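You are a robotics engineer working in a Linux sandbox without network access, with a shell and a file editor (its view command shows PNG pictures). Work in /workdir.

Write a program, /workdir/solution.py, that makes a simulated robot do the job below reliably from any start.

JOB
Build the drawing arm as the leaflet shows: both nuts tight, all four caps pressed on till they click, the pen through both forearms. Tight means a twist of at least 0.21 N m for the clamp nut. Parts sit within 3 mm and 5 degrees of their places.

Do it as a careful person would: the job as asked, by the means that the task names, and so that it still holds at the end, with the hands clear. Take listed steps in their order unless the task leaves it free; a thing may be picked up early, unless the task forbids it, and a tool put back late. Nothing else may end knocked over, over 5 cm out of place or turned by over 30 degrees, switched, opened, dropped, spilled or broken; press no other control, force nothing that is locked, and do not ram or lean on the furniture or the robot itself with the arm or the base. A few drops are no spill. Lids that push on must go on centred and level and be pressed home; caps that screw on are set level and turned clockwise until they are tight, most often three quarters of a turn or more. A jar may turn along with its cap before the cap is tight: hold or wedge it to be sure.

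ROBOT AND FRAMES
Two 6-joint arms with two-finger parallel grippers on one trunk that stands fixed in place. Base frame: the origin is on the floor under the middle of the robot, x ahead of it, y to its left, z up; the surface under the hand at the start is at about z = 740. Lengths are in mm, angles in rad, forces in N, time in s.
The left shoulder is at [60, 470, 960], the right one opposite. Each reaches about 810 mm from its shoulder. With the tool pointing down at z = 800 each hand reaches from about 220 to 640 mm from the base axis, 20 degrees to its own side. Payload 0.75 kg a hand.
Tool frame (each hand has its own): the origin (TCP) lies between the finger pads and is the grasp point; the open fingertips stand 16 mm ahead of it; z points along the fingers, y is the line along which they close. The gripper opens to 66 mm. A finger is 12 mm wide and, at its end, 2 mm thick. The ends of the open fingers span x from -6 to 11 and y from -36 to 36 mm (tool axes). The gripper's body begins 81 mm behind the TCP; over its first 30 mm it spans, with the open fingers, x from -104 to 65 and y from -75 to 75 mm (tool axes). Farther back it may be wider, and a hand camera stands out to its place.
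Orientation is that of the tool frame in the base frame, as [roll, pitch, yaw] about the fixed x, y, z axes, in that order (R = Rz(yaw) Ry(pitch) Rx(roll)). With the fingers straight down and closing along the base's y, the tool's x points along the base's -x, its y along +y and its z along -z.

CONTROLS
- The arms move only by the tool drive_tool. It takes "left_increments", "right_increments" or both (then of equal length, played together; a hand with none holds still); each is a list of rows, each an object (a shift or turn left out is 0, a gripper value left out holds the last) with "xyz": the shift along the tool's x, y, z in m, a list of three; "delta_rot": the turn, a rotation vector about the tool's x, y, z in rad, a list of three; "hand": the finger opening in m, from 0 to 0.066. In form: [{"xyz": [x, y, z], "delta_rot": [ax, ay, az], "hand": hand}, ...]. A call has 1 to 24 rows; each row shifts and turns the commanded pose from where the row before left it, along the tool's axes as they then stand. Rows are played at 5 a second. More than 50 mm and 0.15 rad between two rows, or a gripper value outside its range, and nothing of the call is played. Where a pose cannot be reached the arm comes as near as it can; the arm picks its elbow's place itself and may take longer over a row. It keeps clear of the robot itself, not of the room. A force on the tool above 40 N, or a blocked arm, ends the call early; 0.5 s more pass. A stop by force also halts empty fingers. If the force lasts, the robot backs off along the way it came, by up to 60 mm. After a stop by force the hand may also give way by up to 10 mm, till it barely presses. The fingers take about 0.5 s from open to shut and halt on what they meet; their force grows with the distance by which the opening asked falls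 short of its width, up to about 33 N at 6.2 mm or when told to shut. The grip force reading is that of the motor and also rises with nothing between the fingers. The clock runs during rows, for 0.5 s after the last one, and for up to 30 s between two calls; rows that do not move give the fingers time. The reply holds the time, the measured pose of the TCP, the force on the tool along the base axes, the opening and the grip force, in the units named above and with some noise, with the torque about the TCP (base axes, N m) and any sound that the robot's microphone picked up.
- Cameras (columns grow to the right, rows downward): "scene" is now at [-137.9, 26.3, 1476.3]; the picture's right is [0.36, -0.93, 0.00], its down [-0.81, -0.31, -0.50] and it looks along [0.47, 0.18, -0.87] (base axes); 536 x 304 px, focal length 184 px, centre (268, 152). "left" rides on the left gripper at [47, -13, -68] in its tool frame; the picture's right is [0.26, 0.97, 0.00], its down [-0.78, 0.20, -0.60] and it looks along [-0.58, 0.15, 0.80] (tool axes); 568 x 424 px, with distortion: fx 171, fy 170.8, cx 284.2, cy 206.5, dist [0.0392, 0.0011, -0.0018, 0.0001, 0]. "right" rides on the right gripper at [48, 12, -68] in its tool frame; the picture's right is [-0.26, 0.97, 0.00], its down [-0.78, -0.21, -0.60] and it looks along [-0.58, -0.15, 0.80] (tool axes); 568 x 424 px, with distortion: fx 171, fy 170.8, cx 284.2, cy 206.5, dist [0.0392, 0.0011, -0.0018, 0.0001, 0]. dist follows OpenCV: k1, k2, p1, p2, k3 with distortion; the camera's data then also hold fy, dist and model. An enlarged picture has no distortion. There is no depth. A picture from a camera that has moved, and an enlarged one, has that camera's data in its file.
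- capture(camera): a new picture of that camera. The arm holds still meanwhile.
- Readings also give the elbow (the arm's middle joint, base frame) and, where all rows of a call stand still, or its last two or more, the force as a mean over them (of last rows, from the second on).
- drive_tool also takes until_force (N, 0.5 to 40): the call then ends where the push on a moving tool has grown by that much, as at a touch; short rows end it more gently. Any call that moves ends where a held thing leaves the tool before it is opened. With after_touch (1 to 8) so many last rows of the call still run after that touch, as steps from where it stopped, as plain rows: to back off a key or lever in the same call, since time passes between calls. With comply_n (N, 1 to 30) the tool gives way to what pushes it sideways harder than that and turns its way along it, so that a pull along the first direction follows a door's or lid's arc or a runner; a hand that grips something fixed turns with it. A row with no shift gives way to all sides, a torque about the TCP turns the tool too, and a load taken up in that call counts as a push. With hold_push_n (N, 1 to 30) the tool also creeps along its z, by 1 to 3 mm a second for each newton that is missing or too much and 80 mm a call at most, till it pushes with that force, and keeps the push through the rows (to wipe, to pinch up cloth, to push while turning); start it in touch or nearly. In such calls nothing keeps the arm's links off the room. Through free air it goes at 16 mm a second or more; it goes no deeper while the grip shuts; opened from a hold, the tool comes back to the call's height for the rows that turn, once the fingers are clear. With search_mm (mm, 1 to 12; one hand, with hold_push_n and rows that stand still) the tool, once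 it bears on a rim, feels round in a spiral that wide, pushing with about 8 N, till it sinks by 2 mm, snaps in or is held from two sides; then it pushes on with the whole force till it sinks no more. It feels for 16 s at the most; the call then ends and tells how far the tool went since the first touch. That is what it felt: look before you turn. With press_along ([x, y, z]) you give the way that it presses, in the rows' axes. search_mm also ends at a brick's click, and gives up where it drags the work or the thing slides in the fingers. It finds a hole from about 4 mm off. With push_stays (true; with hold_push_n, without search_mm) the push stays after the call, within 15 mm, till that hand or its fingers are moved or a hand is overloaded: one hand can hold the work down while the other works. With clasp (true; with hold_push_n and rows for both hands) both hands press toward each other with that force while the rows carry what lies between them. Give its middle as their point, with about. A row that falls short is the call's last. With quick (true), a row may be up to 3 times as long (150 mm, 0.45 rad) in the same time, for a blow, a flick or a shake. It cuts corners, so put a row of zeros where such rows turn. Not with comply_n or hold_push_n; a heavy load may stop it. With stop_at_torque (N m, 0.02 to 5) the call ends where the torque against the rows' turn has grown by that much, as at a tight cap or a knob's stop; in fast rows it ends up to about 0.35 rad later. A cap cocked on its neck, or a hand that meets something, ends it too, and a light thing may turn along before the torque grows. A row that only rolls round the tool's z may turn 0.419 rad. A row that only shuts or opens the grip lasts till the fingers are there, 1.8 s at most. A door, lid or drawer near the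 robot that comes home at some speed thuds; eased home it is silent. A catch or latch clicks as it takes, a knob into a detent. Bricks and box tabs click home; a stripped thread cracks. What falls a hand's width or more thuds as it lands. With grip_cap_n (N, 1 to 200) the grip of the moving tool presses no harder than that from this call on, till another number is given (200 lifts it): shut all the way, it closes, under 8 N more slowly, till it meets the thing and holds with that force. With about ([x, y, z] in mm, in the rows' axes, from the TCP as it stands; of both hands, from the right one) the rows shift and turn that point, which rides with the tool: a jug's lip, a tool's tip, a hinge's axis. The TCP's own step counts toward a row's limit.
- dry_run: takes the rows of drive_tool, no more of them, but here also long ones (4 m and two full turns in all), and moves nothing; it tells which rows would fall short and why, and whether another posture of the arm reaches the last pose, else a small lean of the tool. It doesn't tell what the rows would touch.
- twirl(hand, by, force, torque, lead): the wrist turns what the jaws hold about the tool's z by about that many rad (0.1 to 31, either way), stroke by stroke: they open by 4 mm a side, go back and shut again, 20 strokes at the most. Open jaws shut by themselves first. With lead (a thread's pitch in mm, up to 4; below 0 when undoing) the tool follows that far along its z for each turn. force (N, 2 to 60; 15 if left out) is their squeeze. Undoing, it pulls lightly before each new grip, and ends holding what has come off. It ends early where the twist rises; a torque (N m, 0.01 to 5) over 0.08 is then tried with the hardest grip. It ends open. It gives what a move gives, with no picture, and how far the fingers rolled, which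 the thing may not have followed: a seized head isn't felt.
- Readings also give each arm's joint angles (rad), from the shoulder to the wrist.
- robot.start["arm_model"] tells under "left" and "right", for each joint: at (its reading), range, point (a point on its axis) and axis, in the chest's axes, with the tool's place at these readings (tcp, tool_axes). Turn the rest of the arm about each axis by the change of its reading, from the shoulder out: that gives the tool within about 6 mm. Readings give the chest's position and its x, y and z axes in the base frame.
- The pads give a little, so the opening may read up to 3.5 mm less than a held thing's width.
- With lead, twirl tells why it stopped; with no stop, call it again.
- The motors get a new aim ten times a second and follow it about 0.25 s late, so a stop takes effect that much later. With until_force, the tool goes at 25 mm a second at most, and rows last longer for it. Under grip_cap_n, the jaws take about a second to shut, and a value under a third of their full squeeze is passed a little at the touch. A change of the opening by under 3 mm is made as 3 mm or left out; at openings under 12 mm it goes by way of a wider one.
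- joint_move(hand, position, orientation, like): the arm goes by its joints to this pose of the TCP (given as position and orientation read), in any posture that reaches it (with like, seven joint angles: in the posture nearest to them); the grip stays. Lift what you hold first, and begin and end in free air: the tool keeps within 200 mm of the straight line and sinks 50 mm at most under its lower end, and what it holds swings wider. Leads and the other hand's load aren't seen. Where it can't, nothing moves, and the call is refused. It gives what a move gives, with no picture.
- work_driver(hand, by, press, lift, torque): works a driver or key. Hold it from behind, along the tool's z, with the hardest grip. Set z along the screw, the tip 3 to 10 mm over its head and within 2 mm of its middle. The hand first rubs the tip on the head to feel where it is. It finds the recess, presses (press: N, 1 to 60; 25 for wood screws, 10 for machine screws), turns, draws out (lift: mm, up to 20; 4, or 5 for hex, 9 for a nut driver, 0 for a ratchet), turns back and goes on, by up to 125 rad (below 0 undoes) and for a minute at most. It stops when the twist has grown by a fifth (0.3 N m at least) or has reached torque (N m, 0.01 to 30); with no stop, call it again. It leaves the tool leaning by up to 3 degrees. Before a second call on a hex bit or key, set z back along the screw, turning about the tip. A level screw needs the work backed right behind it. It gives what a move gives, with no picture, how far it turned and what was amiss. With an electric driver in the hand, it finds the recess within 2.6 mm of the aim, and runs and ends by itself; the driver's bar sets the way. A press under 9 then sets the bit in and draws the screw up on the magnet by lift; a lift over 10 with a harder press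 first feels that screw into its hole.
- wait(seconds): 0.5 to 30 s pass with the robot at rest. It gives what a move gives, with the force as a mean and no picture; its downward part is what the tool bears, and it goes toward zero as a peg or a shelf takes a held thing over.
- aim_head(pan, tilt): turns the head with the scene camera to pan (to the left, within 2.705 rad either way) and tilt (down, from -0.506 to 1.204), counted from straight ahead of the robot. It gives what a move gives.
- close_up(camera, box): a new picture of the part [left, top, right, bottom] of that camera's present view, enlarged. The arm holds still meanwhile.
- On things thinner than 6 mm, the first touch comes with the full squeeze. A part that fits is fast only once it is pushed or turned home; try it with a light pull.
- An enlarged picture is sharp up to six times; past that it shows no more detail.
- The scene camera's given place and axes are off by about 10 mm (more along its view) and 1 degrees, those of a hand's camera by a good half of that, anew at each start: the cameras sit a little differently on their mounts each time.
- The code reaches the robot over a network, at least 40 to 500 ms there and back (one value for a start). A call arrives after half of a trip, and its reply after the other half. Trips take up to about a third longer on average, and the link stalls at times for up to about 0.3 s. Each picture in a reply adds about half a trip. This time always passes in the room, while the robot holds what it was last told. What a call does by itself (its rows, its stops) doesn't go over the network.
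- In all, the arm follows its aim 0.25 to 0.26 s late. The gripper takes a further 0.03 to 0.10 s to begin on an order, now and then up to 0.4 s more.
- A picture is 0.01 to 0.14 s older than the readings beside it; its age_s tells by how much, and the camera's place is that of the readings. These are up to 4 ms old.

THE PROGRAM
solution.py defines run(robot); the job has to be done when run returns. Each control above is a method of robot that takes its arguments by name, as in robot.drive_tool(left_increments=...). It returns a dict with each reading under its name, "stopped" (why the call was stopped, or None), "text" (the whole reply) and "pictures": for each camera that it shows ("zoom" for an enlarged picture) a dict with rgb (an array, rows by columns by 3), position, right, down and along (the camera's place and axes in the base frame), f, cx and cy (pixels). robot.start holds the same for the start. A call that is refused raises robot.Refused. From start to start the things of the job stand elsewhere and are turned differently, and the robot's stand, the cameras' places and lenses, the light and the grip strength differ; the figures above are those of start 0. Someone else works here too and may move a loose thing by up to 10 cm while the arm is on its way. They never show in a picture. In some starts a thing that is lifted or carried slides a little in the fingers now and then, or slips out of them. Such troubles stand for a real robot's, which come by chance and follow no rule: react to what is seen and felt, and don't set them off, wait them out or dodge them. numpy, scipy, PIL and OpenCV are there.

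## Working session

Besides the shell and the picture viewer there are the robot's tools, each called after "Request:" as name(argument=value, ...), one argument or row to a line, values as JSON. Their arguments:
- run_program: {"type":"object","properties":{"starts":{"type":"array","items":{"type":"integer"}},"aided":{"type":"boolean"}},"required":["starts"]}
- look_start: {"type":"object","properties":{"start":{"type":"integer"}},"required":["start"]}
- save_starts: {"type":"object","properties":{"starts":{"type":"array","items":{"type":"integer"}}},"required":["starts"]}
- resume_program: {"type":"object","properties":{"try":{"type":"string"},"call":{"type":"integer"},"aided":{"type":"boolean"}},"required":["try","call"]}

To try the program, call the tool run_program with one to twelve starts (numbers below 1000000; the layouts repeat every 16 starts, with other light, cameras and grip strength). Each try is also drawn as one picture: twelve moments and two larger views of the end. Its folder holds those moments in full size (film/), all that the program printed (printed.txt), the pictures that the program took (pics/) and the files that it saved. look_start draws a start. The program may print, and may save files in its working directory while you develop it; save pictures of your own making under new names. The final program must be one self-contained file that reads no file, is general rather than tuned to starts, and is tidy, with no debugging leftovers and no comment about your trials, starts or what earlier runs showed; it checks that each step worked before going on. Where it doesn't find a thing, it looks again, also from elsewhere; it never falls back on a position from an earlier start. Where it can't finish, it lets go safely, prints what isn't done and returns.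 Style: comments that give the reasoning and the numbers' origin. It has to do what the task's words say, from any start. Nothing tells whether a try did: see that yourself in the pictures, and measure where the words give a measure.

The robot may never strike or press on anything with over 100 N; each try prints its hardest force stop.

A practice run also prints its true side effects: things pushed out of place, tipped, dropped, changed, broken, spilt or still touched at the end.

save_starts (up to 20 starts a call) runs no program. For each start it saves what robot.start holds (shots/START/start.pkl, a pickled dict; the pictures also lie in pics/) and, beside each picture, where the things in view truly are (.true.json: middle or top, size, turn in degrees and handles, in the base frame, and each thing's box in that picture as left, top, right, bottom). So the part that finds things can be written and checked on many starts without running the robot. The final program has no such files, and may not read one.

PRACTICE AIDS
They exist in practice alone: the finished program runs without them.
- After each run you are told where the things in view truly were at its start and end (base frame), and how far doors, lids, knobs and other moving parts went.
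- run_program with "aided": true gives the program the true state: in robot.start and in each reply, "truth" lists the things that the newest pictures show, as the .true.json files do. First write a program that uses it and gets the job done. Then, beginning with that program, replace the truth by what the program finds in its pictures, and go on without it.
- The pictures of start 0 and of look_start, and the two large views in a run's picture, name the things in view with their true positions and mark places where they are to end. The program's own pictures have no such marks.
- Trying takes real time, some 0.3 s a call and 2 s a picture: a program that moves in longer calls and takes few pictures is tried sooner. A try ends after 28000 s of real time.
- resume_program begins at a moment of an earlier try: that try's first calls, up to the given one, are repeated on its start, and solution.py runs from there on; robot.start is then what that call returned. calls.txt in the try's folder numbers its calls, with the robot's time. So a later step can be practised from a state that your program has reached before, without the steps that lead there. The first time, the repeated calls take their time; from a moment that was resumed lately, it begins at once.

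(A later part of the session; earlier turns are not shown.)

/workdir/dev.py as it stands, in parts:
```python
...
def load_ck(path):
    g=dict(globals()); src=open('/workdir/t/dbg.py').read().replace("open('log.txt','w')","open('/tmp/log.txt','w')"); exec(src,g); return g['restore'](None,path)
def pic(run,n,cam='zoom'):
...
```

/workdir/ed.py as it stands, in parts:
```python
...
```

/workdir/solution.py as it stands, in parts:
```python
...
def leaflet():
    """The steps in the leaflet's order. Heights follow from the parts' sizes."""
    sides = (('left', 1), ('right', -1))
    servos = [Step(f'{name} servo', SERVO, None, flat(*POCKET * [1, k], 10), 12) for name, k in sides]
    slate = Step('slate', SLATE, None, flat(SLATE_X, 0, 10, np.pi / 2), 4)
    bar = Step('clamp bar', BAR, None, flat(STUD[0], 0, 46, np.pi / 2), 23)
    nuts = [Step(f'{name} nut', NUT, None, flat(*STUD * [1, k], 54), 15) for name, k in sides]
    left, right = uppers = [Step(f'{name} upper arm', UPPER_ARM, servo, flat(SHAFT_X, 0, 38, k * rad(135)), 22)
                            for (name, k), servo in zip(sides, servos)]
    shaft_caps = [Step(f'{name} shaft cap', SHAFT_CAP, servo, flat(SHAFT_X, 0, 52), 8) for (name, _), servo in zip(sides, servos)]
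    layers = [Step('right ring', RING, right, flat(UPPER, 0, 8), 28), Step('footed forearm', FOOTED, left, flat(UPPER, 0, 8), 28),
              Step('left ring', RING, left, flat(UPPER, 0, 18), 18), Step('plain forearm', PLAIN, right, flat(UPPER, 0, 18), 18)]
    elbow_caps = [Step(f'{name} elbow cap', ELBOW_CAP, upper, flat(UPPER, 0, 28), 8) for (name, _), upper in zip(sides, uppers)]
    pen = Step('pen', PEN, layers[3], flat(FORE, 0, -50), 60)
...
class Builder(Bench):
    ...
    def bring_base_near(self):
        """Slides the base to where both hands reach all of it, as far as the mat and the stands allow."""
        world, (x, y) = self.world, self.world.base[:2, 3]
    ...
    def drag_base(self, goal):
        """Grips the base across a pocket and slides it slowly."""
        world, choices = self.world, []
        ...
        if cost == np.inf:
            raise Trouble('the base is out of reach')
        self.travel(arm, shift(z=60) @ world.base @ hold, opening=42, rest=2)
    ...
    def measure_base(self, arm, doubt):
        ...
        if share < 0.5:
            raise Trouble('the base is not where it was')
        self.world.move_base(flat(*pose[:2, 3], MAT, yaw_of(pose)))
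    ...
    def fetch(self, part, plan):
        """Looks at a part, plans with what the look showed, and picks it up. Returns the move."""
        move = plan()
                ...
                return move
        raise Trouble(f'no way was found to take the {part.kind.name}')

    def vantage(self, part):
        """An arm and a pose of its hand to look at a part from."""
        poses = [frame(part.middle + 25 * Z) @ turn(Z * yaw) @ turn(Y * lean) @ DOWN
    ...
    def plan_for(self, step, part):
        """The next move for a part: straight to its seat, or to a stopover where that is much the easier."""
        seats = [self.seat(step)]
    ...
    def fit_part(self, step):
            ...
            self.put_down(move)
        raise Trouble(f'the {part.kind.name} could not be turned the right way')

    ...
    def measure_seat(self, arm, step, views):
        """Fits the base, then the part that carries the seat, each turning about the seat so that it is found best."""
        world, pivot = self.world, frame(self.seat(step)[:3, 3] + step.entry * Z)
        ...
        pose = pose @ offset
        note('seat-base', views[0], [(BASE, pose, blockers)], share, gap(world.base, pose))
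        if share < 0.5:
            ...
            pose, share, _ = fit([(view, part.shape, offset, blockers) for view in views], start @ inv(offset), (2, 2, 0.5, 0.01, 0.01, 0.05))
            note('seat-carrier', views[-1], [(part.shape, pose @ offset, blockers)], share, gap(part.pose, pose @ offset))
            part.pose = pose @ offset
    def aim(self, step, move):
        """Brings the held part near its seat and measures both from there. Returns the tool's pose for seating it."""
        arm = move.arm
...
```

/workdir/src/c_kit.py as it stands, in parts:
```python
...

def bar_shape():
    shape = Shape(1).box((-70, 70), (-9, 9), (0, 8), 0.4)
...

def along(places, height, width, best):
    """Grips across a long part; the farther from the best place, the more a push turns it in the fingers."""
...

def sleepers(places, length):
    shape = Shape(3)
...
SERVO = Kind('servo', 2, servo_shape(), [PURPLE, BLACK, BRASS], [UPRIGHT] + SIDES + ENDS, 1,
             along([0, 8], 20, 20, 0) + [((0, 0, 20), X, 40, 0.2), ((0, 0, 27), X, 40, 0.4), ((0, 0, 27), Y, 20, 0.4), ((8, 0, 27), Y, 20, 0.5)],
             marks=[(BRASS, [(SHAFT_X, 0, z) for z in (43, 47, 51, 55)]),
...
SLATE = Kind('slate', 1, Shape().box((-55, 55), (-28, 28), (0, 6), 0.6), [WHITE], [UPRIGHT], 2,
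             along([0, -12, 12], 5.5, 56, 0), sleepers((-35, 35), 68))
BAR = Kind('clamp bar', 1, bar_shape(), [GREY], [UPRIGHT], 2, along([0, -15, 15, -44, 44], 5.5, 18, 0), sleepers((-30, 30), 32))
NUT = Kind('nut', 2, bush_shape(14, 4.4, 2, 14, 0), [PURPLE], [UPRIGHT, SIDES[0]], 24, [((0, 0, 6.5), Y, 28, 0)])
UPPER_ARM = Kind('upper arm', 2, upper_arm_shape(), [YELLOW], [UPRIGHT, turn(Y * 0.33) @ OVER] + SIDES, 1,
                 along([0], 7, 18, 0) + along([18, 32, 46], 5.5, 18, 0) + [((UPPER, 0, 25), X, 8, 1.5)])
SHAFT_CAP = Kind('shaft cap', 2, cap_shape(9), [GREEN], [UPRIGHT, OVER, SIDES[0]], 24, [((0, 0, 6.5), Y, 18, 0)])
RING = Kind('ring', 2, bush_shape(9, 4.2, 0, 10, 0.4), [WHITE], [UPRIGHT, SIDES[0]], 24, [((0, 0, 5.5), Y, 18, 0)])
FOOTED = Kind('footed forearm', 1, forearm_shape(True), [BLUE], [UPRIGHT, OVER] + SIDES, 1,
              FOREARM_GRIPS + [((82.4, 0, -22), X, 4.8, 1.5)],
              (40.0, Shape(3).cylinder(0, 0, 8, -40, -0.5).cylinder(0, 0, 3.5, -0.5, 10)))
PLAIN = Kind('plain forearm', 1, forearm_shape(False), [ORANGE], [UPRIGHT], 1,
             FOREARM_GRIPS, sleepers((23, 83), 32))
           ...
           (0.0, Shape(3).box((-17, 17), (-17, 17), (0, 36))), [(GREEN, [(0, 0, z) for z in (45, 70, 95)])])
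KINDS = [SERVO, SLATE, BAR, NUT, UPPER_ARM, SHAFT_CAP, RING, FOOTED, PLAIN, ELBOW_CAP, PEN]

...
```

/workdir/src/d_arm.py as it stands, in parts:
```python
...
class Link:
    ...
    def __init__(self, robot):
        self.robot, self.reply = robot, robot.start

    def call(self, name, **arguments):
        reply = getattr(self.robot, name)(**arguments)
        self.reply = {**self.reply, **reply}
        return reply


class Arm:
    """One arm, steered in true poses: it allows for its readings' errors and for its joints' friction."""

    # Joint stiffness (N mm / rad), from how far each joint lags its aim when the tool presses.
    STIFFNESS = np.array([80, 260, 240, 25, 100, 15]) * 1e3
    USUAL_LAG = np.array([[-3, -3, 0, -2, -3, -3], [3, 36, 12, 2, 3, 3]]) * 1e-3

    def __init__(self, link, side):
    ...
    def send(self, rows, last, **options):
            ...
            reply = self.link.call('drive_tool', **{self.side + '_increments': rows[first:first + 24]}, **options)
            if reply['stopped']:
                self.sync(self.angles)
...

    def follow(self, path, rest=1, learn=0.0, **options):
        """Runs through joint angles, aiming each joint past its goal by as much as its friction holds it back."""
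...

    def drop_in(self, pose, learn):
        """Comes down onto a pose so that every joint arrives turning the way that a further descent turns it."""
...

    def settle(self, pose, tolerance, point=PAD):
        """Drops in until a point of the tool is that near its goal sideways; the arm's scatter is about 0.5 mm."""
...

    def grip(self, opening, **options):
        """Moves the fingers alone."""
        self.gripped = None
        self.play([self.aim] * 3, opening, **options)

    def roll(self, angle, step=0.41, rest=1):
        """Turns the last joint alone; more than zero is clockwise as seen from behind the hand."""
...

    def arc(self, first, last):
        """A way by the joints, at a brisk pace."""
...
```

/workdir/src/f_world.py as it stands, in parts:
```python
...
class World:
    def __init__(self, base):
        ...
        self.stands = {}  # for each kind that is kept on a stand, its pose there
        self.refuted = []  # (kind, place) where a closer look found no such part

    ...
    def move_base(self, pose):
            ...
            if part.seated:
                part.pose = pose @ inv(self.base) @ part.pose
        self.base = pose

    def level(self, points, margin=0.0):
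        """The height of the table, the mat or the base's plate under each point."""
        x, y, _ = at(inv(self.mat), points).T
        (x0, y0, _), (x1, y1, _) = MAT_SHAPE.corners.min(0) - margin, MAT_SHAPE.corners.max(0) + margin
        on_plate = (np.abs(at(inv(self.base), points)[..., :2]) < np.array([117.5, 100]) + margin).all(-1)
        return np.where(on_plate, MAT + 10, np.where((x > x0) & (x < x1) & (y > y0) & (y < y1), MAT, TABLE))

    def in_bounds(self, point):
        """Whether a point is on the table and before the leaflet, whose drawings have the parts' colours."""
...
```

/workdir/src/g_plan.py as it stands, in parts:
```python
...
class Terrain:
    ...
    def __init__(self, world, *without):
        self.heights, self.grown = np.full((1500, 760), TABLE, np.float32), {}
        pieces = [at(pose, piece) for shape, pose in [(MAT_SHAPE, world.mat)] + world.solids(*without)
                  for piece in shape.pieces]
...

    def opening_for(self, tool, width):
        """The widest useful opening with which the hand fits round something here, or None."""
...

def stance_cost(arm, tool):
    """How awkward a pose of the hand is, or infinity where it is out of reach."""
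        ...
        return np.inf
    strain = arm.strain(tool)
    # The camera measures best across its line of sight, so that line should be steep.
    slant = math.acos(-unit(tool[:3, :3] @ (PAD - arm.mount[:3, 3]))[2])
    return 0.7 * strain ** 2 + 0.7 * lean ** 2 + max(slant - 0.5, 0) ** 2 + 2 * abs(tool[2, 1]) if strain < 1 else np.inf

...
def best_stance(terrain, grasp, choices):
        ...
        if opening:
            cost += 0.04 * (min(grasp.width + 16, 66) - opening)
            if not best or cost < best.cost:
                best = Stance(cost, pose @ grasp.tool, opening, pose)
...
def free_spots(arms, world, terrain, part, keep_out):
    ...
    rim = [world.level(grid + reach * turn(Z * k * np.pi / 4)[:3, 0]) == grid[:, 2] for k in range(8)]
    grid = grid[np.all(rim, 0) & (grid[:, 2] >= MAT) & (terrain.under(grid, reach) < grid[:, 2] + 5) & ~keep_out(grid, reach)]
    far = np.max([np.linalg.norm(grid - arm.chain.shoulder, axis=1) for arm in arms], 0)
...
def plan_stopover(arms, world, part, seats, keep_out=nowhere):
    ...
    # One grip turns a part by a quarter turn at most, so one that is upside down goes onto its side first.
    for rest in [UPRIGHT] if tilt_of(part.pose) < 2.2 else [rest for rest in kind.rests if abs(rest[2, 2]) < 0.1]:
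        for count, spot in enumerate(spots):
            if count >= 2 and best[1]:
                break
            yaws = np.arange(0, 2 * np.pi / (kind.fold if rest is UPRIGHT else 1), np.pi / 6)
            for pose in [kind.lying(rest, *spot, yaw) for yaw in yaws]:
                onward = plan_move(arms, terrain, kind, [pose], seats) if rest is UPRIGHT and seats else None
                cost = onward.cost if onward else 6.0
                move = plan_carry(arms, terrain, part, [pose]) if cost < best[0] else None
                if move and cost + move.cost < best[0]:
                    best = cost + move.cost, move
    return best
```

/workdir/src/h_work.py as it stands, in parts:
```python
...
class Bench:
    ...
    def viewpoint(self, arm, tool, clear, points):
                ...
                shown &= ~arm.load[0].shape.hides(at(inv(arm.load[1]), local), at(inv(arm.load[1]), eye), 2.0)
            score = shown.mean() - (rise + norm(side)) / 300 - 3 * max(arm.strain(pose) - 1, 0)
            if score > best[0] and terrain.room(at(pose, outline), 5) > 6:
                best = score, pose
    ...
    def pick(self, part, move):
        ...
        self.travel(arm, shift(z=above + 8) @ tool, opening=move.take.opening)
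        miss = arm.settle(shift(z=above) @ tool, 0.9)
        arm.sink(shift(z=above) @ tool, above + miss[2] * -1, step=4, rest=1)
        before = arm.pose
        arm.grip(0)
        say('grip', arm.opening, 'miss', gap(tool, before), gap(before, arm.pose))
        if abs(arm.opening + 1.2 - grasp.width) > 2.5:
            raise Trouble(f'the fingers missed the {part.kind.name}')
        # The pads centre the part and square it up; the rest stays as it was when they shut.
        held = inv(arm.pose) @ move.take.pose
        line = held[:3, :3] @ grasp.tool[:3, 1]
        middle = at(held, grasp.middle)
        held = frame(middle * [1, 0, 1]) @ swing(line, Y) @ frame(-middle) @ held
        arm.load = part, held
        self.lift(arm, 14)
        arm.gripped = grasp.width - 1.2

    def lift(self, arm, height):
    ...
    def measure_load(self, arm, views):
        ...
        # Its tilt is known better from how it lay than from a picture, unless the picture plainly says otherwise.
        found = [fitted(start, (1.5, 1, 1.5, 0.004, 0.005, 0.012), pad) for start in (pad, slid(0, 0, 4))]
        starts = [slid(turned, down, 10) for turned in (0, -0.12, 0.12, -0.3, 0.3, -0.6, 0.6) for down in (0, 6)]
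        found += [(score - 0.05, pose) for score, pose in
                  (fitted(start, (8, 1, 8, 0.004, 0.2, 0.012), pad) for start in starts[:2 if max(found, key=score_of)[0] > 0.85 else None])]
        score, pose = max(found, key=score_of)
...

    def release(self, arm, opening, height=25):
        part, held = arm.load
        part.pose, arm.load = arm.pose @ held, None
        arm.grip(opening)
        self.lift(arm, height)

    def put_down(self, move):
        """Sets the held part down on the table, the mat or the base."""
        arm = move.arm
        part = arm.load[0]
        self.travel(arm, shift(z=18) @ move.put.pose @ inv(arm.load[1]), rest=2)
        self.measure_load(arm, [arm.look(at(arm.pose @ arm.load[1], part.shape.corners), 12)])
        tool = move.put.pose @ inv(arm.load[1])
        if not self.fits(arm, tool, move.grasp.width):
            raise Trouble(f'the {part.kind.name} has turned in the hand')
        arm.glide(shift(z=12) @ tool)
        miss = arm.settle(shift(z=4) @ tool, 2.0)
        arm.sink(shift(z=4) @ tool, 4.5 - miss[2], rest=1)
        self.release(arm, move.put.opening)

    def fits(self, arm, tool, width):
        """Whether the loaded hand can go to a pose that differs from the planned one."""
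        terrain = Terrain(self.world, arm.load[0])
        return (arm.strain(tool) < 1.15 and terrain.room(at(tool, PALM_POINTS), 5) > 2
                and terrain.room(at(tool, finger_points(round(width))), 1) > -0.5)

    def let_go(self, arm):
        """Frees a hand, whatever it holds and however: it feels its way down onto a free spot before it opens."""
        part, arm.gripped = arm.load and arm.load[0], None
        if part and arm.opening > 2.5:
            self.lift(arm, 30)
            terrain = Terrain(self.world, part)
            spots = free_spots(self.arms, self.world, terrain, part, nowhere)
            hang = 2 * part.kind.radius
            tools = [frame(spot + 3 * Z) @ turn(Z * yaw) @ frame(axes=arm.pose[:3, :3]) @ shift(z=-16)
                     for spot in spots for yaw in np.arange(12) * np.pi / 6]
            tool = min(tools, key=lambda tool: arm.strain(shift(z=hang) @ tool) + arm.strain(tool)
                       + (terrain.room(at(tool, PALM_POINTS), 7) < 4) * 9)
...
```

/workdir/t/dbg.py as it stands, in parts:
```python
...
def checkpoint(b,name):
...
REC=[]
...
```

```bash
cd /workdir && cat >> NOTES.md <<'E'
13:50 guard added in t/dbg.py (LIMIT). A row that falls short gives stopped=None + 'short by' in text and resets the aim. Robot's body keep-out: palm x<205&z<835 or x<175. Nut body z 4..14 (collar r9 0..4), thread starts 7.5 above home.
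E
python3 - <<'E'
from ed import *
# ---- kit
sub('src/c_kit.py',"def bar_shape():","""def nut_shape():
    return bush_shape(13.95, 4.38, 4, 14, 0).cylinder(0, 0, 9, 0, 4).rim(0, 0, 0, 4.38, -1, hole=True)


def bar_shape():""")
sub('src/c_kit.py',"NUT = Kind('nut', 2, bush_shape(14, 4.4, 2, 14, 0), [PURPLE], [UPRIGHT, SIDES[0]], 24, [((0, 0, 6.5), Y, 28, 0)])",
 "NUT = Kind('nut', 2, nut_shape(), [PURPLE], [UPRIGHT, OVER, SIDES[0]], 24, [((0, 0, 7.5), Y, 28, 0)])")
cut('src/c_kit.py',"def along(places","def sleepers",'''def along(places, height, width, lever=60):
    """Grips across a long part. The farther from its hole, the more a push on it turns the part in the fingers."""
    return [((x, 0, height), Y, width, abs(x) / 60 + max(abs(x) - lever, 0) / 8) for x in places]


FOREARM_GRIPS = along([22, 38, 54], 6, 14, 26) + [((0, 0, 6), turn(Z * a)[:3, 1], 18, abs(a)) for a in (0, -0.2, 0.2, -0.4, 0.4)]


''')
sub('src/c_kit.py',"along([0, 8], 20, 20, 0)","along([0, 8], 20, 20)")
sub('src/c_kit.py',"along([0, -12, 12], 5.5, 56, 0)","along([0, -12, 12], 5.5, 56)")
sub('src/c_kit.py',"along([0, -15, 15, -44, 44], 5.5, 18, 0)","along([0, -15, 15, -44, 44], 5.5, 18, 30)")
sub('src/c_kit.py',"along([0], 7, 18, 0) + along([18, 32, 46], 5.5, 18, 0) + [((UPPER, 0, 25), X, 8, 1.5)])","along([0], 7, 18) + along([18, 32, 46], 5.5, 18, 18) + [((UPPER, 0, 25), X, 8, 4.5)])")
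sub('src/c_kit.py',"((82.4, 0, -22), X, 4.8, 1.5)","((82.4, 0, -22), X, 4.8, 4.5)")
# ---- arm
cut('src/d_arm.py',"        self.robot, self.reply = robot, robot.start","class Arm:",'''        self.robot, self.reply = robot, robot.start
        self.sounds = []

    def call(self, name, **arguments):
        reply = getattr(self.robot, name)(**arguments)
        self.reply = {**self.reply, **reply}
        if reply.get('heard'):
            self.sounds.append(str(reply['heard']))
        return reply

    def count(self, sound):
        return sum(sound in heard for heard in self.sounds)


''')
cut('src/d_arm.py',"            if reply['stopped']:","    def follow(",'''            if reply['stopped'] or 'short by' in reply['text']:
                self.sync(self.angles)  # either way the robot has changed its aim
                raise Trouble(f'the {self.side} arm was stopped: {reply["stopped"] or "it fell short"}')
        self.aim = last
        if self.gripped and abs(self.opening - self.gripped) > 2.4:
            raise Trouble(f'the {self.load[0].kind.name} has slipped')

''')
cut('src/d_arm.py',"    def drop_in(","    def settle(",'''    def drop_in(self, pose, learn=0.0, beyond=0.0):
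        """Comes down onto a pose so that every joint arrives turning the way that a further descent turns it."""
        angles = self.angles_for(pose)
        back = self.angles_for(shift(z=6) @ pose) - angles
        back = np.where(back < -2e-3, -1, 1) * np.maximum(np.abs(back), [0.005, 0.008, 0.008, 0.008, 0.008, 0.008])
        onward = self.line(pose, shift(z=-beyond) @ pose, 1.8) if beyond else []
        self.follow([angles + share * back for share in (1.3, 1.3, 1, 0.6, 0.25, 0)] + onward, learn=learn)

''')
cut('src/d_arm.py',"    def roll(","    def arc(",'''    def roll(self, angle, step=0.41, opening=None, wait=0, **options):
        """Turns the last joint alone, clockwise as seen from behind the hand. The fingers may go first."""
        count = int(abs(angle) / step) + 1
        rows = [{} for _ in range(wait)] + [{'delta_rot': [0, 0, angle / count]} for _ in range(count)] + [{}]
        if opening is not None:
            rows[0]['hand'] = opening / 1000
        self.send(rows, self.aim @ turn(Z * angle), **options)

    def wind(self, angle, step, torque):
        """Rolls until the twist has grown by a torque (N m). Returns why it stopped, if it did, and how far it got."""
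        before, count = self.angles[5], int(angle / step) + 1
        rows = [{'delta_rot': [0, 0, angle / count]}] * count
        stopped = self.link.call('drive_tool', **{self.side + '_increments': rows}, stop_at_torque=torque)['stopped']
        say('wound', before - self.angles[5], self.torque, self.opening, str(stopped)[:150])
        if stopped:
            self.sync(self.angles)
        else:
            self.aim = self.aim @ turn(Z * angle)
        return stopped, before - self.angles[5]

    @property
    def torque(self):
        """The twist against a clockwise roll, with the joint's own friction (about 0.05 N m)."""
        return float(-np.array(self.link.reply[self.side + '_moment']) @ self.read()[:3, 2])

    def wiggle(self, point, size=0.025):
        """Rocks and twists the tool a little about a point of it, keeping up whatever push it has."""
        pivot = self.aim @ frame(point)
        turns = [size * np.array([math.cos(a), math.sin(a), 1.5 * math.sin(2 * a)]) for a in np.arange(12) * np.pi / 4]
        self.play([moved(pivot, np.r_[0, 0, 0, vector]) @ frame(-point) for vector in turns] + [self.aim] * 2)

''')
# ---- plan
sub('src/g_plan.py','''def stance_cost(arm, tool):''','''def near_trunk(tool):
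    """Whether the robot would hold the hand back from its own body; the bounds are from dry runs."""
    if tool[0, 3] > 420:
        return False
    x, _, z = at(tool, PALM_POINTS).T
    return bool((x < np.where(z < 838, 210, 176)).any())


def stance_cost(arm, tool):''')
sub('src/g_plan.py',"+ 2 * abs(tool[2, 1]) if strain < 1 else np.inf","+ 2 * abs(tool[2, 1])")
sub('src/g_plan.py',"    strain = arm.strain(tool)\n    # The camera","    strain = arm.strain(tool)\n    if strain >= 1 or near_trunk(tool):\n        return np.inf\n    # The camera")
sub('src/g_plan.py','''            cost += 0.04 * (min(grasp.width + 16, 66) - opening)
''','''            cost += 0.04 * (min(grasp.width + 16, 66) - opening) + terrain.misgivings(pose @ grasp.tool, grasp.width)
''')
sub('src/g_plan.py','''    def opening_for(self''','''    def misgivings(self, tool, width):
        """The cost of a narrow place for the fingers, and of a pose like one that has failed before."""
        narrow = self.room(at(tool, finger_points(round(width))), 5) < 0
        return 0.5 * narrow + sum(norm(gap(tool, other) / [25, 25, 25, 0.4, 0.4, 0.4]) < 1 for other in self.failed)

    def opening_for(self''')
sub('src/g_plan.py',"        pieces = [at(pose, piece) for shape","        self.failed = world.failed\n        pieces = [at(pose, piece) for shape")
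cut('src/g_plan.py',"    for rest in [UPRIGHT] if tilt_of",None,'''    for rest in [UPRIGHT] if tilt_of(part.pose) < 2.2 else [rest for rest in kind.rests if abs(rest[2, 2]) < 0.1]:
        yaws = np.arange(0, 2 * np.pi / (kind.fold if rest is UPRIGHT else 1), np.pi / 6)
        places = [[kind.lying(rest, *spot, yaw) for yaw in yaws] for spot in spots]
        if kind in STAND_DEPTH and rest is UPRIGHT:
            places = [[world.stands[kind] @ turn(Z * yaw) for yaw in yaws if abs(wrap(yaw)) < 0.6]] if kind in world.stands else []
        for count, poses in enumerate(places):
            if count >= 2 and best[1]:
                break
            for pose in poses:
                onward = plan_move(arms, terrain, kind, [pose], seats) if rest is UPRIGHT and seats else None
                cost = onward.cost if onward else 8.0
                move = plan_carry(arms, terrain, part, [pose]) if cost < best[0] else None
                if move and cost + move.cost < best[0]:
                    best = cost + move.cost, move
    return best
''')
sub('src/c_kit.py',"KINDS = [","STAND_DEPTH = {FOOTED: 10.5, PEN: 36.0}  # these two stay upright only on their stands, which they go into this deep\nKINDS = [")
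sub('src/f_world.py',"        self.refuted = []","        self.failed = []  # poses of a hand at which something went wrong\n        self.refuted = []")
cut('src/f_world.py',"        on_plate = (np","    def in_bounds",'''        heights = np.where((x > x0) & (x < x1) & (y > y0) & (y < y1), MAT, TABLE)
        decks = [(self.base, (117.5, 100), 10)] + [(part.pose, (55, 28), 16) for part in self.parts if part.seated and part.kind is SLATE]
        for pose, half, height in decks:
            heights = np.where((np.abs(at(inv(pose), points)[..., :2]) < np.array(half) + margin).all(-1), MAT + height, heights)
        return heights

''')
sub('src/f_world.py','''"""The height of the table, the mat or the base's plate under each point."""''','''"""The height of the table, the mat, the base's plate or the slate on it under each point."""''')
sub('src/g_plan.py',"(grid[:, 2] >= MAT) &","(grid[:, 2] >= MAT) & (grid[:, 2] <= MAT + 10) &")
# ---- work
sub('src/h_work.py',"- 3 * max(arm.strain(pose) - 1, 0)\n","- 3 * max(arm.strain(pose) - 1, 0) - 2 * near_trunk(pose)\n")
sub('src/h_work.py',"""                part.pose = pose
                return margin < 50""","""                part.pose = pose
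                if kind in STAND_DEPTH and kind in world.stands and norm(gap(world.stands[kind], pose)[:3]) < 6:
                    world.stands[kind] = flat(*pose[:3, 3], yaw_of(pose))
                return margin < 50""")
cut('src/h_work.py',"        miss = arm.settle(shift(z=above) @ tool, 0.9)","        # The pads centre",'''        arm.settle(shift(z=above) @ tool, 0.9)
        for _ in range(2):
            high = arm.pose[2, 3] - tool[2, 3]
            if high > 1.2:
                arm.sink(shift(z=high) @ tool, high, step=4, rest=1)
        before = arm.pose
        if before[2, 3] - tool[2, 3] > 4:
            raise Trouble(f'something is under the {arm.side} hand')
        arm.grip(0)
        say('grip', arm.opening, 'miss', gap(tool, before), gap(before, arm.pose))
        if abs(arm.opening + 1.2 - grasp.width) > 2.5:
            raise Trouble(f'the fingers missed the {part.kind.name}')
''')
sub('src/h_work.py','''        arm.load = part, held
        self.lift(arm, 14)
        arm.gripped = grasp.width - 1.2
''','''        arm.load, arm.gripped = (part, held), arm.opening
        self.lift(arm, 14)
''')
sub('src/h_work.py',"(1.5, 1, 1.5, 0.004, 0.005, 0.012)","(1.5, 0.3, 1.5, 0.004, 0.005, 0.02)")
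sub('src/h_work.py',"(8, 1, 8, 0.004, 0.2, 0.012)","(8, 0.3, 8, 0.004, 0.2, 0.02)")
cut('src/h_work.py',"    def release(self","    def let_go",'''    def release(self, arm, opening, height=25):
        part, held = arm.load
        part.pose, arm.load = arm.pose @ held, None
        arm.grip(opening)
        self.lift(arm, height)

    def put_down(self, arm, pose, opening):
        """Sets the held part down on the table, the mat, the base or its stand."""
        part = arm.load[0]
        depth = STAND_DEPTH.get(part.kind, 0) * (tilt_of(pose) < 0.1)
        self.travel(arm, shift(z=depth + 18) @ pose @ inv(arm.load[1]), rest=2)
        self.measure_load(arm, [arm.look(at(arm.pose @ arm.load[1], part.shape.corners), 12)])
        tool = pose @ inv(arm.load[1])
        self.check_room(arm, tool)
        if depth:
            if not self.insert(arm, tool, depth):
                raise Trouble(f'the {part.kind.name} does not go onto its stand')
        else:
            arm.glide(shift(z=12) @ tool)
            miss = arm.settle(shift(z=4) @ tool, 2.0)
            arm.sink(shift(z=4) @ tool, 4.5 - miss[2], rest=1)
        self.release(arm, opening)

    def check_room(self, arm, tool):
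        """The loaded hand's pose differs from the planned one by as much as the part has moved in the fingers."""
        terrain = Terrain(self.world, arm.load[0])
        say('room', arm.strain(tool), terrain.room(at(tool, PALM_POINTS), 5), terrain.room(at(tool, finger_points(round(arm.opening + 1.2))), 1))
        if (arm.strain(tool) > 1.2 or terrain.room(at(tool, PALM_POINTS), 5) < 2
                or terrain.room(at(tool, finger_points(round(arm.opening + 1.2))), 1) < -2):
            raise Trouble(f'the {arm.load[0].kind.name} has turned in the hand')

    # ------------------------------------------------------------------------------ close fits

    def insert(self, arm, tool, entry, home=0.0):
        """Lowers the held part onto a pin or into a pocket that it meets at a height (entry) over its seat.

        The arm's scatter is as large as the play, so the part is let down lightly again and again until it
        drops in; a light touch neither turns it in the fingers nor drags the base.
        """
        point = arm.load[1][:3, 3]
        hover = shift(z=entry + 2.5) @ tool
        self.travel(arm, shift(z=8) @ hover, clear=3, margin=2)
        low = arm.settle(hover, 0.7, point)[2]
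        say('hover', gap(hover, arm.pose)[3:] * 57)
        outward = unit((tool[:3, 3] - arm.chain.shoulder) * [1, 1, 0])
        bias, stalls = -0.5 * outward, 0
        for count in range(10):
            # The later tries spiral out, by the golden angle, in case the camera was wrong.
            offset = 0.4 * math.sqrt(max(count - 1, 0)) * turn(Z * 2.4 * count)[:3, 0]
            arm.drop_in(frame(bias + offset) @ hover, beyond=7 - low / 2)
            place = at(arm.pose, point) - at(tool, point)
            say('peck', count, place - entry * Z, 'radial', place[:2] @ outward[:2], 'aimed', (bias + offset)[:2], self.link.reply[arm.side + '_contact_force'])
            if place[2] < entry - 2.2:
                if self.guide(arm, tool, entry - 4.5, home):
                    return True
                stalls += 1
                arm.glide(shift(z=4) @ hover, step=4)
                if stalls == 2:
                    break
            else:
                bias -= 0.35 * (place - offset - 0.5 * outward) * [1, 1, 0]
        return False

    def guide(self, arm, tool, aimed, home):
        """Takes a part that has entered on down to its seat. The aim leads by 8 mm at most, which is about 6 N."""
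        point, wiggles = arm.load[1][:3, 3], 0

        def height():
            return (at(arm.pose, point) - at(tool, point))[2]

        for _ in range(16):
            before = height()
            goal = max(before - 8, home - 4)
            if goal < aimed - 0.8:
                arm.sink(shift(z=aimed) @ tool, aimed - goal, step=1.8, rest=1)
                aimed = goal
                say('sunk', at(arm.pose, point) - at(tool, point), aimed, self.link.reply[arm.side + '_contact_force'])
            elif before < home + 1.8:
                return True
            elif wiggles < 2:
                arm.wiggle(point)
                wiggles += 1
                say('wiggled', at(arm.pose, point) - at(tool, point), self.link.reply[arm.side + '_contact_force'])
            else:
                break
        # It may be home after all, and have slid in the fingers.
        self.measure_load(arm, [arm.look(at(arm.pose @ arm.load[1], arm.load[0].shape.corners), 8)])
        return at(arm.pose, arm.load[1][:3, 3])[2] - at(tool, point)[2] < home + 1.8

    # ------------------------------------------------------------------------------ after a mishap

    def free_hand(self, arm):
        """Leaves a hand empty and clear of everything."""
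        part, arm.gripped = arm.load and arm.load[0], None
        if part and arm.opening > 2.5 and part.kind in STAND_DEPTH and part.kind in self.world.stands:
            try:
                return self.put_down(arm, self.world.stands[part.kind], arm.opening + 14)
            except Trouble as trouble:
                say('TROUBLE', trouble, loud=True)
        self.let_go(arm)

''')
E
cat > src/i_build.py <<'E'
# ----------------------------------------------------------------------------------------------
# Building: the leaflet's steps, and how each part is brought to its seat.
# ----------------------------------------------------------------------------------------------

CAPS = (SHAFT_CAP, ELBOW_CAP)
PITCH = 1.25   # of the studs' thread, from how far a nut sinks in a turn
TIGHT = 0.3    # N m; the job asks for 0.21
STROKE = 5.8   # rad, nearly all that the last joint has


class Step:
    """One part's place: its pose on the part that carries it (None: the base).

    entry: how high over that place the two first meet. home: how high the part stops when merely let down.
    """

    def __init__(self, name, kind, carrier, pose, entry, home=0.0):
        self.name, self.kind, self.carrier, self.pose, self.entry, self.home = name, kind, carrier, pose, entry, home
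        self.part = None


def leaflet():
    """The steps in the leaflet's order. Heights follow from the parts' sizes."""
    sides = (('left', 1), ('right', -1))
    servos = [Step(f'{name} servo', SERVO, None, flat(*POCKET * [1, k], 10), 12) for name, k in sides]
    slate = Step('slate', SLATE, None, flat(SLATE_X, 0, 10, np.pi / 2), 4)
    bar = Step('clamp bar', BAR, None, flat(STUD[0], 0, 46, np.pi / 2), 23)
    nuts = [Step(f'{name} nut', NUT, None, flat(*STUD * [1, k], 54), 15, 7.5) for name, k in sides]
    left, right = uppers = [Step(f'{name} upper arm', UPPER_ARM, servo, flat(SHAFT_X, 0, 38, k * rad(135)), 22)
                            for (name, k), servo in zip(sides, servos)]
    shaft_caps = [Step(f'{name} shaft cap', SHAFT_CAP, servo, flat(SHAFT_X, 0, 52), 8, 2.5) for (name, _), servo in zip(sides, servos)]
    layers = [Step('right ring', RING, right, flat(UPPER, 0, 8), 28), Step('footed forearm', FOOTED, left, flat(UPPER, 0, 8), 28),
              Step('left ring', RING, left, flat(UPPER, 0, 18), 18), Step('plain forearm', PLAIN, right, flat(UPPER, 0, 18), 18)]
    elbow_caps = [Step(f'{name} elbow cap', ELBOW_CAP, upper, flat(UPPER, 0, 28), 8, 2.5) for (name, _), upper in zip(sides, uppers)]
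    pen = Step('pen', PEN, layers[3], flat(FORE, 0, -50), 60)
    return servos + [slate, bar] + nuts + uppers + shaft_caps + layers + elbow_caps + [pen]


class Builder(Bench):
    def __init__(self, robot):
        super().__init__(robot)
        self.steps = leaflet()
        self.done = set()
        self.tasks = [('bring the base within reach', self.bring_base_near, None)]
        nuts = [step for step in self.steps if step.kind is NUT]
        for step in self.steps:
            self.tasks.append((f'fit the {step.name}', self.fit_part, step))
            if step in nuts:
                self.tasks.append((f'run the {step.name} down', self.run_down, step))
            if step is nuts[-1]:  # both are down before either is tightened, so that the bar lies level
                self.tasks += [(f'tighten the {nut.name}', self.tighten, nut) for nut in nuts[::-1]]

    def built(self, kind):
        return [step.part for step in self.steps if step.kind is kind and step.part]

    def unseat(self, step):
        step.part.seated, step.part = False, None
        self.done -= {name for name, _, other in self.tasks if other is step}

    def seat(self, step):
        """Where a step's part belongs, as things stand: straight under the point where it enters."""
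        pose = (step.carrier.part.pose if step.carrier else self.world.base) @ step.pose
        place, yaw = at(pose, step.entry * Z) - step.entry * Z, yaw_of(pose)
        if step.kind in (FOOTED, PLAIN):
            # The forearms meet where the circles round the two elbows cross, on the slate's side.
            left, right = (at(upper.pose, [UPPER, 0, 18]) for upper in self.built(UPPER_ARM))
            meeting = (left + right) / 2 + cross(Z, unit(left - right)) * math.sqrt(FORE ** 2 - norm(left - right) ** 2 / 4)
            yaw = angle_about(Z, X, meeting - place)
        # An upper arm droops by a degree or two on its shaft, and its pin leans with it.
        lean = 0.6 * cross(Z, pose[:3, 2]) * (step.carrier is not None and step.carrier.kind is UPPER_ARM)
        return frame(place) @ turn(lean) @ turn(Z * yaw)

    # ------------------------------------------------------------------------------ making room

    def bring_base_near(self, _):
        """Slides the base to where both hands reach all of it, as far as the mat and the stands allow."""
        world, (x, y) = self.world, self.world.mat[:2, 3]
        goal = flat(np.clip(402, x - 120, x), np.clip(0, y - 85, y + 87), MAT, yaw_of(world.mat))
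        way = [moved(world.base, gap(world.base, goal) * share) for share in np.linspace(0, 1, 9)]

        def swept(points, margin):
            return np.any([(np.abs(at(inv(pose), points)[:, :2]) < np.array([117.5, 100]) + margin + 12).all(1) for pose in way], 0)

        for part in world.loose():
            if not part.kind.stand and swept(at(part.pose, part.shape.corners), 0).any():
                move = self.fetch(part, lambda: plan_stopover(self.arms, world, part, [], swept)[1])
                self.put_down(move.arm, move.put.pose, move.put.opening)
        self.drag_base(goal)

    def drag_base(self, goal):
        """Grips the base across a pocket and slides it slowly."""
        world, choices = self.world, []
        for arm, lean, yaw in itertools.product(self.arms, rad(np.arange(-45, 46, 5)), (0, np.pi)):
            hold = flat(POCKET[0] - 12, arm.sign * POCKET[1], 18, yaw) @ turn(Y * lean) @ DOWN @ frame(-PAD)
            choices.append((stance_cost(arm, world.base @ hold) + stance_cost(arm, goal @ hold), arm, hold))
        cost, arm, hold = min(choices, key=score_of)
        if cost == np.inf:
            raise Trouble('the base is out of reach')
        self.travel(arm, shift(z=60) @ world.base @ hold, opening=42, rest=2)
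        self.measure_base(arm, 20)
        arm.settle(shift(z=16) @ world.base @ hold, 1.5)
        arm.sink(shift(z=16) @ world.base @ hold, 16, step=4, rest=1)
        arm.grip(0)
        arm.glide(goal @ hold, step=5, rest=2)
        pose = arm.pose @ inv(hold)
        world.move_base(flat(*pose[:2, 3], MAT, yaw_of(pose)))
        arm.grip(42)
        self.lift(arm, 60)
        self.measure_base(arm, 20)

    def measure_base(self, arm, doubt):
        view = arm.look(at(self.world.base, [POCKET[0], 0, 20])[None], 80)
        blockers = [(part.shape, part.pose, 1.0) for part in self.world.parts]
        pose = slide(view, BASE, self.world.base, doubt, blockers)[1]
        pose, share, _ = fit([(view, BASE, np.eye(4), blockers)], pose, (10, 10, 0.7, 0.003, 0.003, 0.1), (16, 12, 8, 4, 3))
        note('base', view, [(BASE, pose, blockers)], share, gap(self.world.base, pose))
        if share < 0.5:
            raise Trouble('the base is not where it was')
        self.world.move_base(flat(*pose[:2, 3], MAT, yaw_of(pose)))

    # ------------------------------------------------------------------------------ fetching

    def fetch(self, part, plan, needless=lambda: False):
        """Looks at a part, plans with what the look showed, and picks it up. Returns the move."""
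        move = plan()
        for _ in range(4):
            # Where the far view allows no plan, a close one may.
            arm, tool = (move.arm, move.take.tool) if move else self.vantage(part)
            before = part.pose
            sharp = self.inspect(arm, part, tool)
            if sharp and needless():
                return None
            move = plan()
            if move and sharp and move.arm is arm and norm(at(before, part.kind.middle) - part.middle) < 25:
                self.pick(part, move)
                return move
        raise Trouble(f'no way was found to take the {part.kind.name}')

    def vantage(self, part):
        """An arm and a pose of its hand to look at a part from."""
        poses = [frame(part.middle + 25 * Z) @ turn(Z * yaw) @ turn(Y * lean) @ DOWN
                 for yaw in np.arange(12) * np.pi / 6 for lean in (-0.8, -0.4, 0, 0.4, 0.7)]
        return min(itertools.product(self.arms, poses), key=lambda choice: min(stance_cost(*choice), 9 + choice[0].strain(choice[1])))

    def plan_for(self, step, part):
        """The next move for a part: straight to its seat, or to a stopover where that is much the easier."""
        seats = [self.seat(step)]
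        move = plan_carry(self.arms, Terrain(self.world, part), part, seats)
        if move is None or move.cost > 2.0:
            cost, stopover = plan_stopover(self.arms, self.world, part, seats)
            if stopover and (move is None or cost - stopover.cost < move.put.cost + move.grasp.cost - 0.5):
                return stopover._replace(final=False)
        return move

    def choose(self, step):
        """Of the loose parts of a kind, one that is in the way at the seat, or else the one on the seat's side."""
        if not any(part.kind is step.kind for part in self.world.loose()):
            self.search(step.kind)
        place = self.seat(step)[:3, 3]
        side = np.sign(at(inv(self.world.base), place)[1])
        return max((part for part in self.world.loose() if part.kind is step.kind),
                   key=lambda part: side * part.middle[1] + 2000 * (norm((part.middle - place)[:2]) < part.kind.radius + 10))

    def search(self, kind):
        """Looks with the hands' cameras for a part that the head's camera has not found, round the base first."""
        world = self.world
        for x, y in [(60, 70), (60, -70), (-90, 90), (-90, -90), (170, 70), (170, -70),
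                     (100, 290), (-110, 290), (100, -290), (-110, -290), (-20, 480), (-20, -480)]:
            spot = Part(kind, world.base @ shift(x, y, 70))
            arm, tool = self.vantage(spot)
            self.travel(arm, arm.raised(tool, MAT + 170), opening=66, rest=2)
            view = arm.look(spot.middle[None] * [1, 1, 0] + MAT * Z, 120)
            found = [recognise(view, world, kind, poses)
                     for poses in (guesses(view, world, kind, pixel, point) for pixel, point in patches(view, world, kind))]
            found = [(score, pose) for score, pose in found if score > 0.65 and self.unclaimed(at(pose, kind.middle), spot)]
            note('search', view, [(kind.shape, pose) for _, pose in found], kind.name, [score for score, _ in found])
            if found:
                return world.parts.append(Part(kind, max(found, key=score_of)[1]))
        raise Trouble(f'no {kind.name} is to be seen')

    def fit_part(self, step):
        part = self.choose(step)
        for _ in range(5):
            # A cap is on only once it has clicked; any other part that is found in its place may stay.
            move = self.fetch(part, lambda: self.plan_for(step, part), lambda: step.kind not in CAPS and self.in_place(step, part))
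            if move:
                say('move', move.arm.side, move.final, round(move.cost, 2), 'lean', np.degrees(np.arcsin(move.put.tool[2, 0])), move.grasp.middle, move.take.opening, move.put.opening)
                if not move.final:
                    self.put_down(move.arm, move.put.pose, move.put.opening)
                    continue
                self.assemble(step, move)
            part.seated, step.part = True, part
            return
        raise Trouble(f'the {part.kind.name} could not be turned the right way')

    # ------------------------------------------------------------------------------ fitting together

    def measure_seat(self, arm, step, views):
        """Fits the base, then the part that carries the seat, each turning about the seat so that it is found best."""
        world, pivot = self.world, frame(self.seat(step)[:3, 3] + step.entry * Z)
        load = [(arm.load[0].shape, views[0].tool @ arm.load[1], 1.0)] if arm.load else []
        held = (arm.load or [])[:1]
        blockers = load + [(part.shape, part.pose, 1.0) for part in world.parts
                           if part not in held and norm(part.middle - pivot[:3, 3]) < 170]
        start = slide(views[0], BASE, world.base, 8, blockers)[1]
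        offset = inv(pivot) @ world.base
        pose, share, _ = fit([(view, BASE, offset, blockers) for view in views], start @ inv(offset), (3, 3, 0.7, 0.004, 0.004, 0.05))
        pose = pose @ offset
        note('seat-base', views[0], [(BASE, pose, blockers)], share, gap(world.base, pose))
        if share < 0.5:
            raise Trouble('the base is not where it was')
        world.move_base(pose)
        if step.carrier:
            part = step.carrier.part
            blockers, offset = load + world.blockers(part.middle, part, *held), inv(pivot) @ part.pose
            start = slide(views[0], part.shape, part.pose, 5, blockers)[1]
            pose, share, _ = fit([(view, part.shape, offset, blockers) for view in views], start @ inv(offset), (2, 2, 0.5, 0.01, 0.01, 0.05))
            note('seat-carrier', views[-1], [(part.shape, pose @ offset, blockers)], share, gap(part.pose, pose @ offset))
            part.pose = pose @ offset

    def aim(self, step, move):
        """Brings the held part near its seat and measures both from there. Returns the tool's pose for seating it."""
        arm = move.arm
        part, seat = arm.load[0], self.seat(step)
        joint = at(seat, [(4 * math.cos(a), 4 * math.sin(a), step.entry - d) for a in np.arange(8) * np.pi / 4 for d in (0, 4, 8)])
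        if step.kind in (SERVO, SLATE, BAR):
            joint = at(seat, step.kind.shape.edges[::9, :3] * [1, 1, 0] + step.entry * Z)
        self.travel(arm, self.viewpoint(arm, self.tool_for(arm, step, move), step.entry + 10, joint), rest=3)
        points = np.vstack([joint, at(arm.pose @ arm.load[1], part.shape.corners)])
        near = np.vstack([joint, at(arm.pose @ arm.load[1], [(0, 0, 0), (0, 0, 12)])])
        views = [arm.look(points, 40), arm.look(near if step.kind not in (SERVO, SLATE, BAR) else points, 11)]
        self.measure_load(arm, views[::-1])
        self.measure_seat(arm, step, views)
        tool = self.tool_for(arm, step, move)
        self.check_room(arm, tool)
        return tool

    def tool_for(self, arm, step, move):
        tools = [self.seat(step) @ alike @ inv(arm.load[1]) for alike in step.kind.alike]
        return min(tools, key=lambda tool: norm(gap(tool, move.put.tool)[3:]))

    def assemble(self, step, move):
        arm = move.arm
        part, snaps = arm.load[0], self.link.count('snap')
        for _ in range(3):
            if self.insert(arm, self.aim(step, move), step.entry, step.home) and (step.kind not in CAPS or self.press(arm, snaps)):
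                break
        else:
            raise Trouble(f'the {step.name} does not go on')
        self.release(arm, move.put.opening, 30)
        view, seat = arm.look(at(part.pose, part.shape.corners), 15), self.seat(step)
        blockers = self.world.blockers(part.middle, part)
        # Once free it may have sunk on, so the fit starts both from where it was let go and from its seat.
        starts = [part.pose, min((seat @ shift(z=step.home * (step.kind is NUT)) @ alike for alike in step.kind.alike),
                                 key=lambda pose: norm(gap(pose, part.pose)[3:]))]
        poses = [refine([view], part.kind, slide(view, part.shape, start, 4, blockers)[1], blockers, 2, 0.03) for start in starts]
        score, part.pose = max(((likeness(view, part.kind, pose, blockers), pose) for pose in poses), key=score_of)
        note('after', view, [(part.shape, part.pose, blockers)], score, part.pose[:3, 3] - seat[:3, 3], np.degrees([tilt_of(part.pose), wrap(yaw_of(part.pose) - yaw_of(seat), 2 * np.pi / part.kind.fold)]), self.link.sounds[-3:] and ' '.join(self.link.sounds[-3:]))
        if step.kind not in CAPS and not (score > 0.5 and self.in_place(step, part)):
            raise Trouble(f'the {step.name} is not in its place')

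    def in_place(self, step, part):
        """Whether a part is on its seat, within less than the job's 3 mm and 5 degrees."""
        seat = self.seat(step)
        off = part.pose[:3, 3] - seat[:3, 3]
        yaw = abs(wrap(yaw_of(part.pose) - yaw_of(seat), 2 * np.pi / step.kind.fold)) * (step.kind.fold < 24)
        # A forearm's far hole has to be near enough to the other's for the pen's cone to draw them together.
        return (norm(off[:2]) < 2.8 and -3 < off[2] < step.home + 2.4 and tilt_of(part.pose) < rad(4.5)
                and yaw < rad(2 if step.kind in (FOOTED, PLAIN) else 4.5))

    def press(self, arm, snaps):
        """Presses the held cap, harder by steps, until it clicks."""
        push, steps = arm.winding(5, arm.load[1][:3, 3]), 0
        while steps < 6 and self.link.count('snap') == snaps:
            arm.nudge([push * k / 3 for k in (1, 2, 3)], rest=2)
            steps += 1
            say('press', steps, arm.pose[:3, 3], self.link.reply[arm.side + '_contact_force'], self.link.count('snap') - snaps)
        arm.nudge([-push * steps * k / 2 for k in (1, 2)])
        return self.link.count('snap') > snaps

    # ------------------------------------------------------------------------------ the nuts

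    def over_nut(self, arm, nut, wrist):
        """The hand's pose with its axis through a nut, as upright as the arm's reach allows."""
        middle = at(nut.pose, [0, 0, 9])
        outward = unit((middle - arm.chain.shoulder) * [1, 1, 0])
        for lean in rad(np.arange(0, 25, 0.5)):
            pose = frame(middle) @ turn(cross(outward, Z) * lean) @ DOWN @ shift(z=-12 - 10 * lean)
            if arm.chain.stretch(frame(-arm.offset) @ pose) < STRETCH + 3:
                break
        return arm.pose_at(np.r_[arm.angles_for(pose)[:5], wrist])

    def measure_nut(self, arm, step):
        """How high a nut is over its seat. The base, which creeps while a nut is turned, is measured too."""
        part = step.part
        self.measure_base(arm, 6)
        view = arm.look(at(part.pose, part.shape.corners), 14)
        blockers = self.world.blockers(part.middle, part)
        starts = [slide(view, part.shape, shift(z=z) @ part.pose, 5)[1] for z in (0, -3)]
        poses = [refine([view], NUT, start, blockers, 4, 0.01, (16, 12, 8, 4, 3)) for start in starts]
        score, pose = max(((likeness(view, NUT, pose, blockers), pose) for pose in poses), key=score_of)
        off = pose[:3, 3] - self.seat(step)[:3, 3]
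        note('nut', view, [(part.shape, pose)], score, off, np.degrees(pose[:2, 2]))
        if score < 0.5 or norm(off[:2]) > 4 or off[2] > 12:
            self.unseat(step)
            raise Trouble(f'the {step.name} is not on its stud')
        part.pose = flat(*pose[:3, 3])
        return off[2]

    def reach_nut(self, step, wrist):
        """Brings the nearer hand round a nut, open and centred. Returns the arm and the nut's height."""
        arm = min(self.arms, key=lambda arm: norm(arm.chain.shoulder - step.part.middle))
        tool = self.over_nut(arm, step.part, wrist)
        if self.busy is not arm or norm(gap(arm.pose, tool)[:3]) > 8:
            self.travel(arm, shift(z=22) @ tool, opening=42, rest=2)
        height = self.measure_nut(arm, step)
        tool = self.over_nut(arm, step.part, wrist)
        miss = at(tool, 12 * Z) - at(arm.pose, 12 * Z)
        say('reach', miss, 'lean', np.degrees(np.arccos(-tool[2, 2])))
        if norm(miss[:2]) > 1.0 or abs(miss[2]) > 2.2 or abs(arm.angles[5] - wrist) > 0.2:
            arm.glide(shift(z=7) @ tool, step=5)
            arm.settle(tool, 0.7, 12 * Z)
        return arm, height

    def run_down(self, step):
        """Turns a nut down stroke by stroke, with a light grip that gives where the two axes differ."""
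        for _ in range(14):
            arm, height = self.reach_nut(step, STROKE / 2)
            arm.grip(0, grip_cap_n=8, rows=6)
            stopped, turned = arm.wind(STROKE, 0.4, 0.1)
            arm.roll(arm.angles[5] - STROKE / 2, opening=42, wait=2, grip_cap_n=200)
            step.part.pose = shift(z=-PITCH * turned / (2 * np.pi)) @ step.part.pose
            if stopped and height - PITCH * turned / (2 * np.pi) < 1.2:
                return
        raise Trouble(f'the {step.name} does not go down')

    def tighten(self, step):
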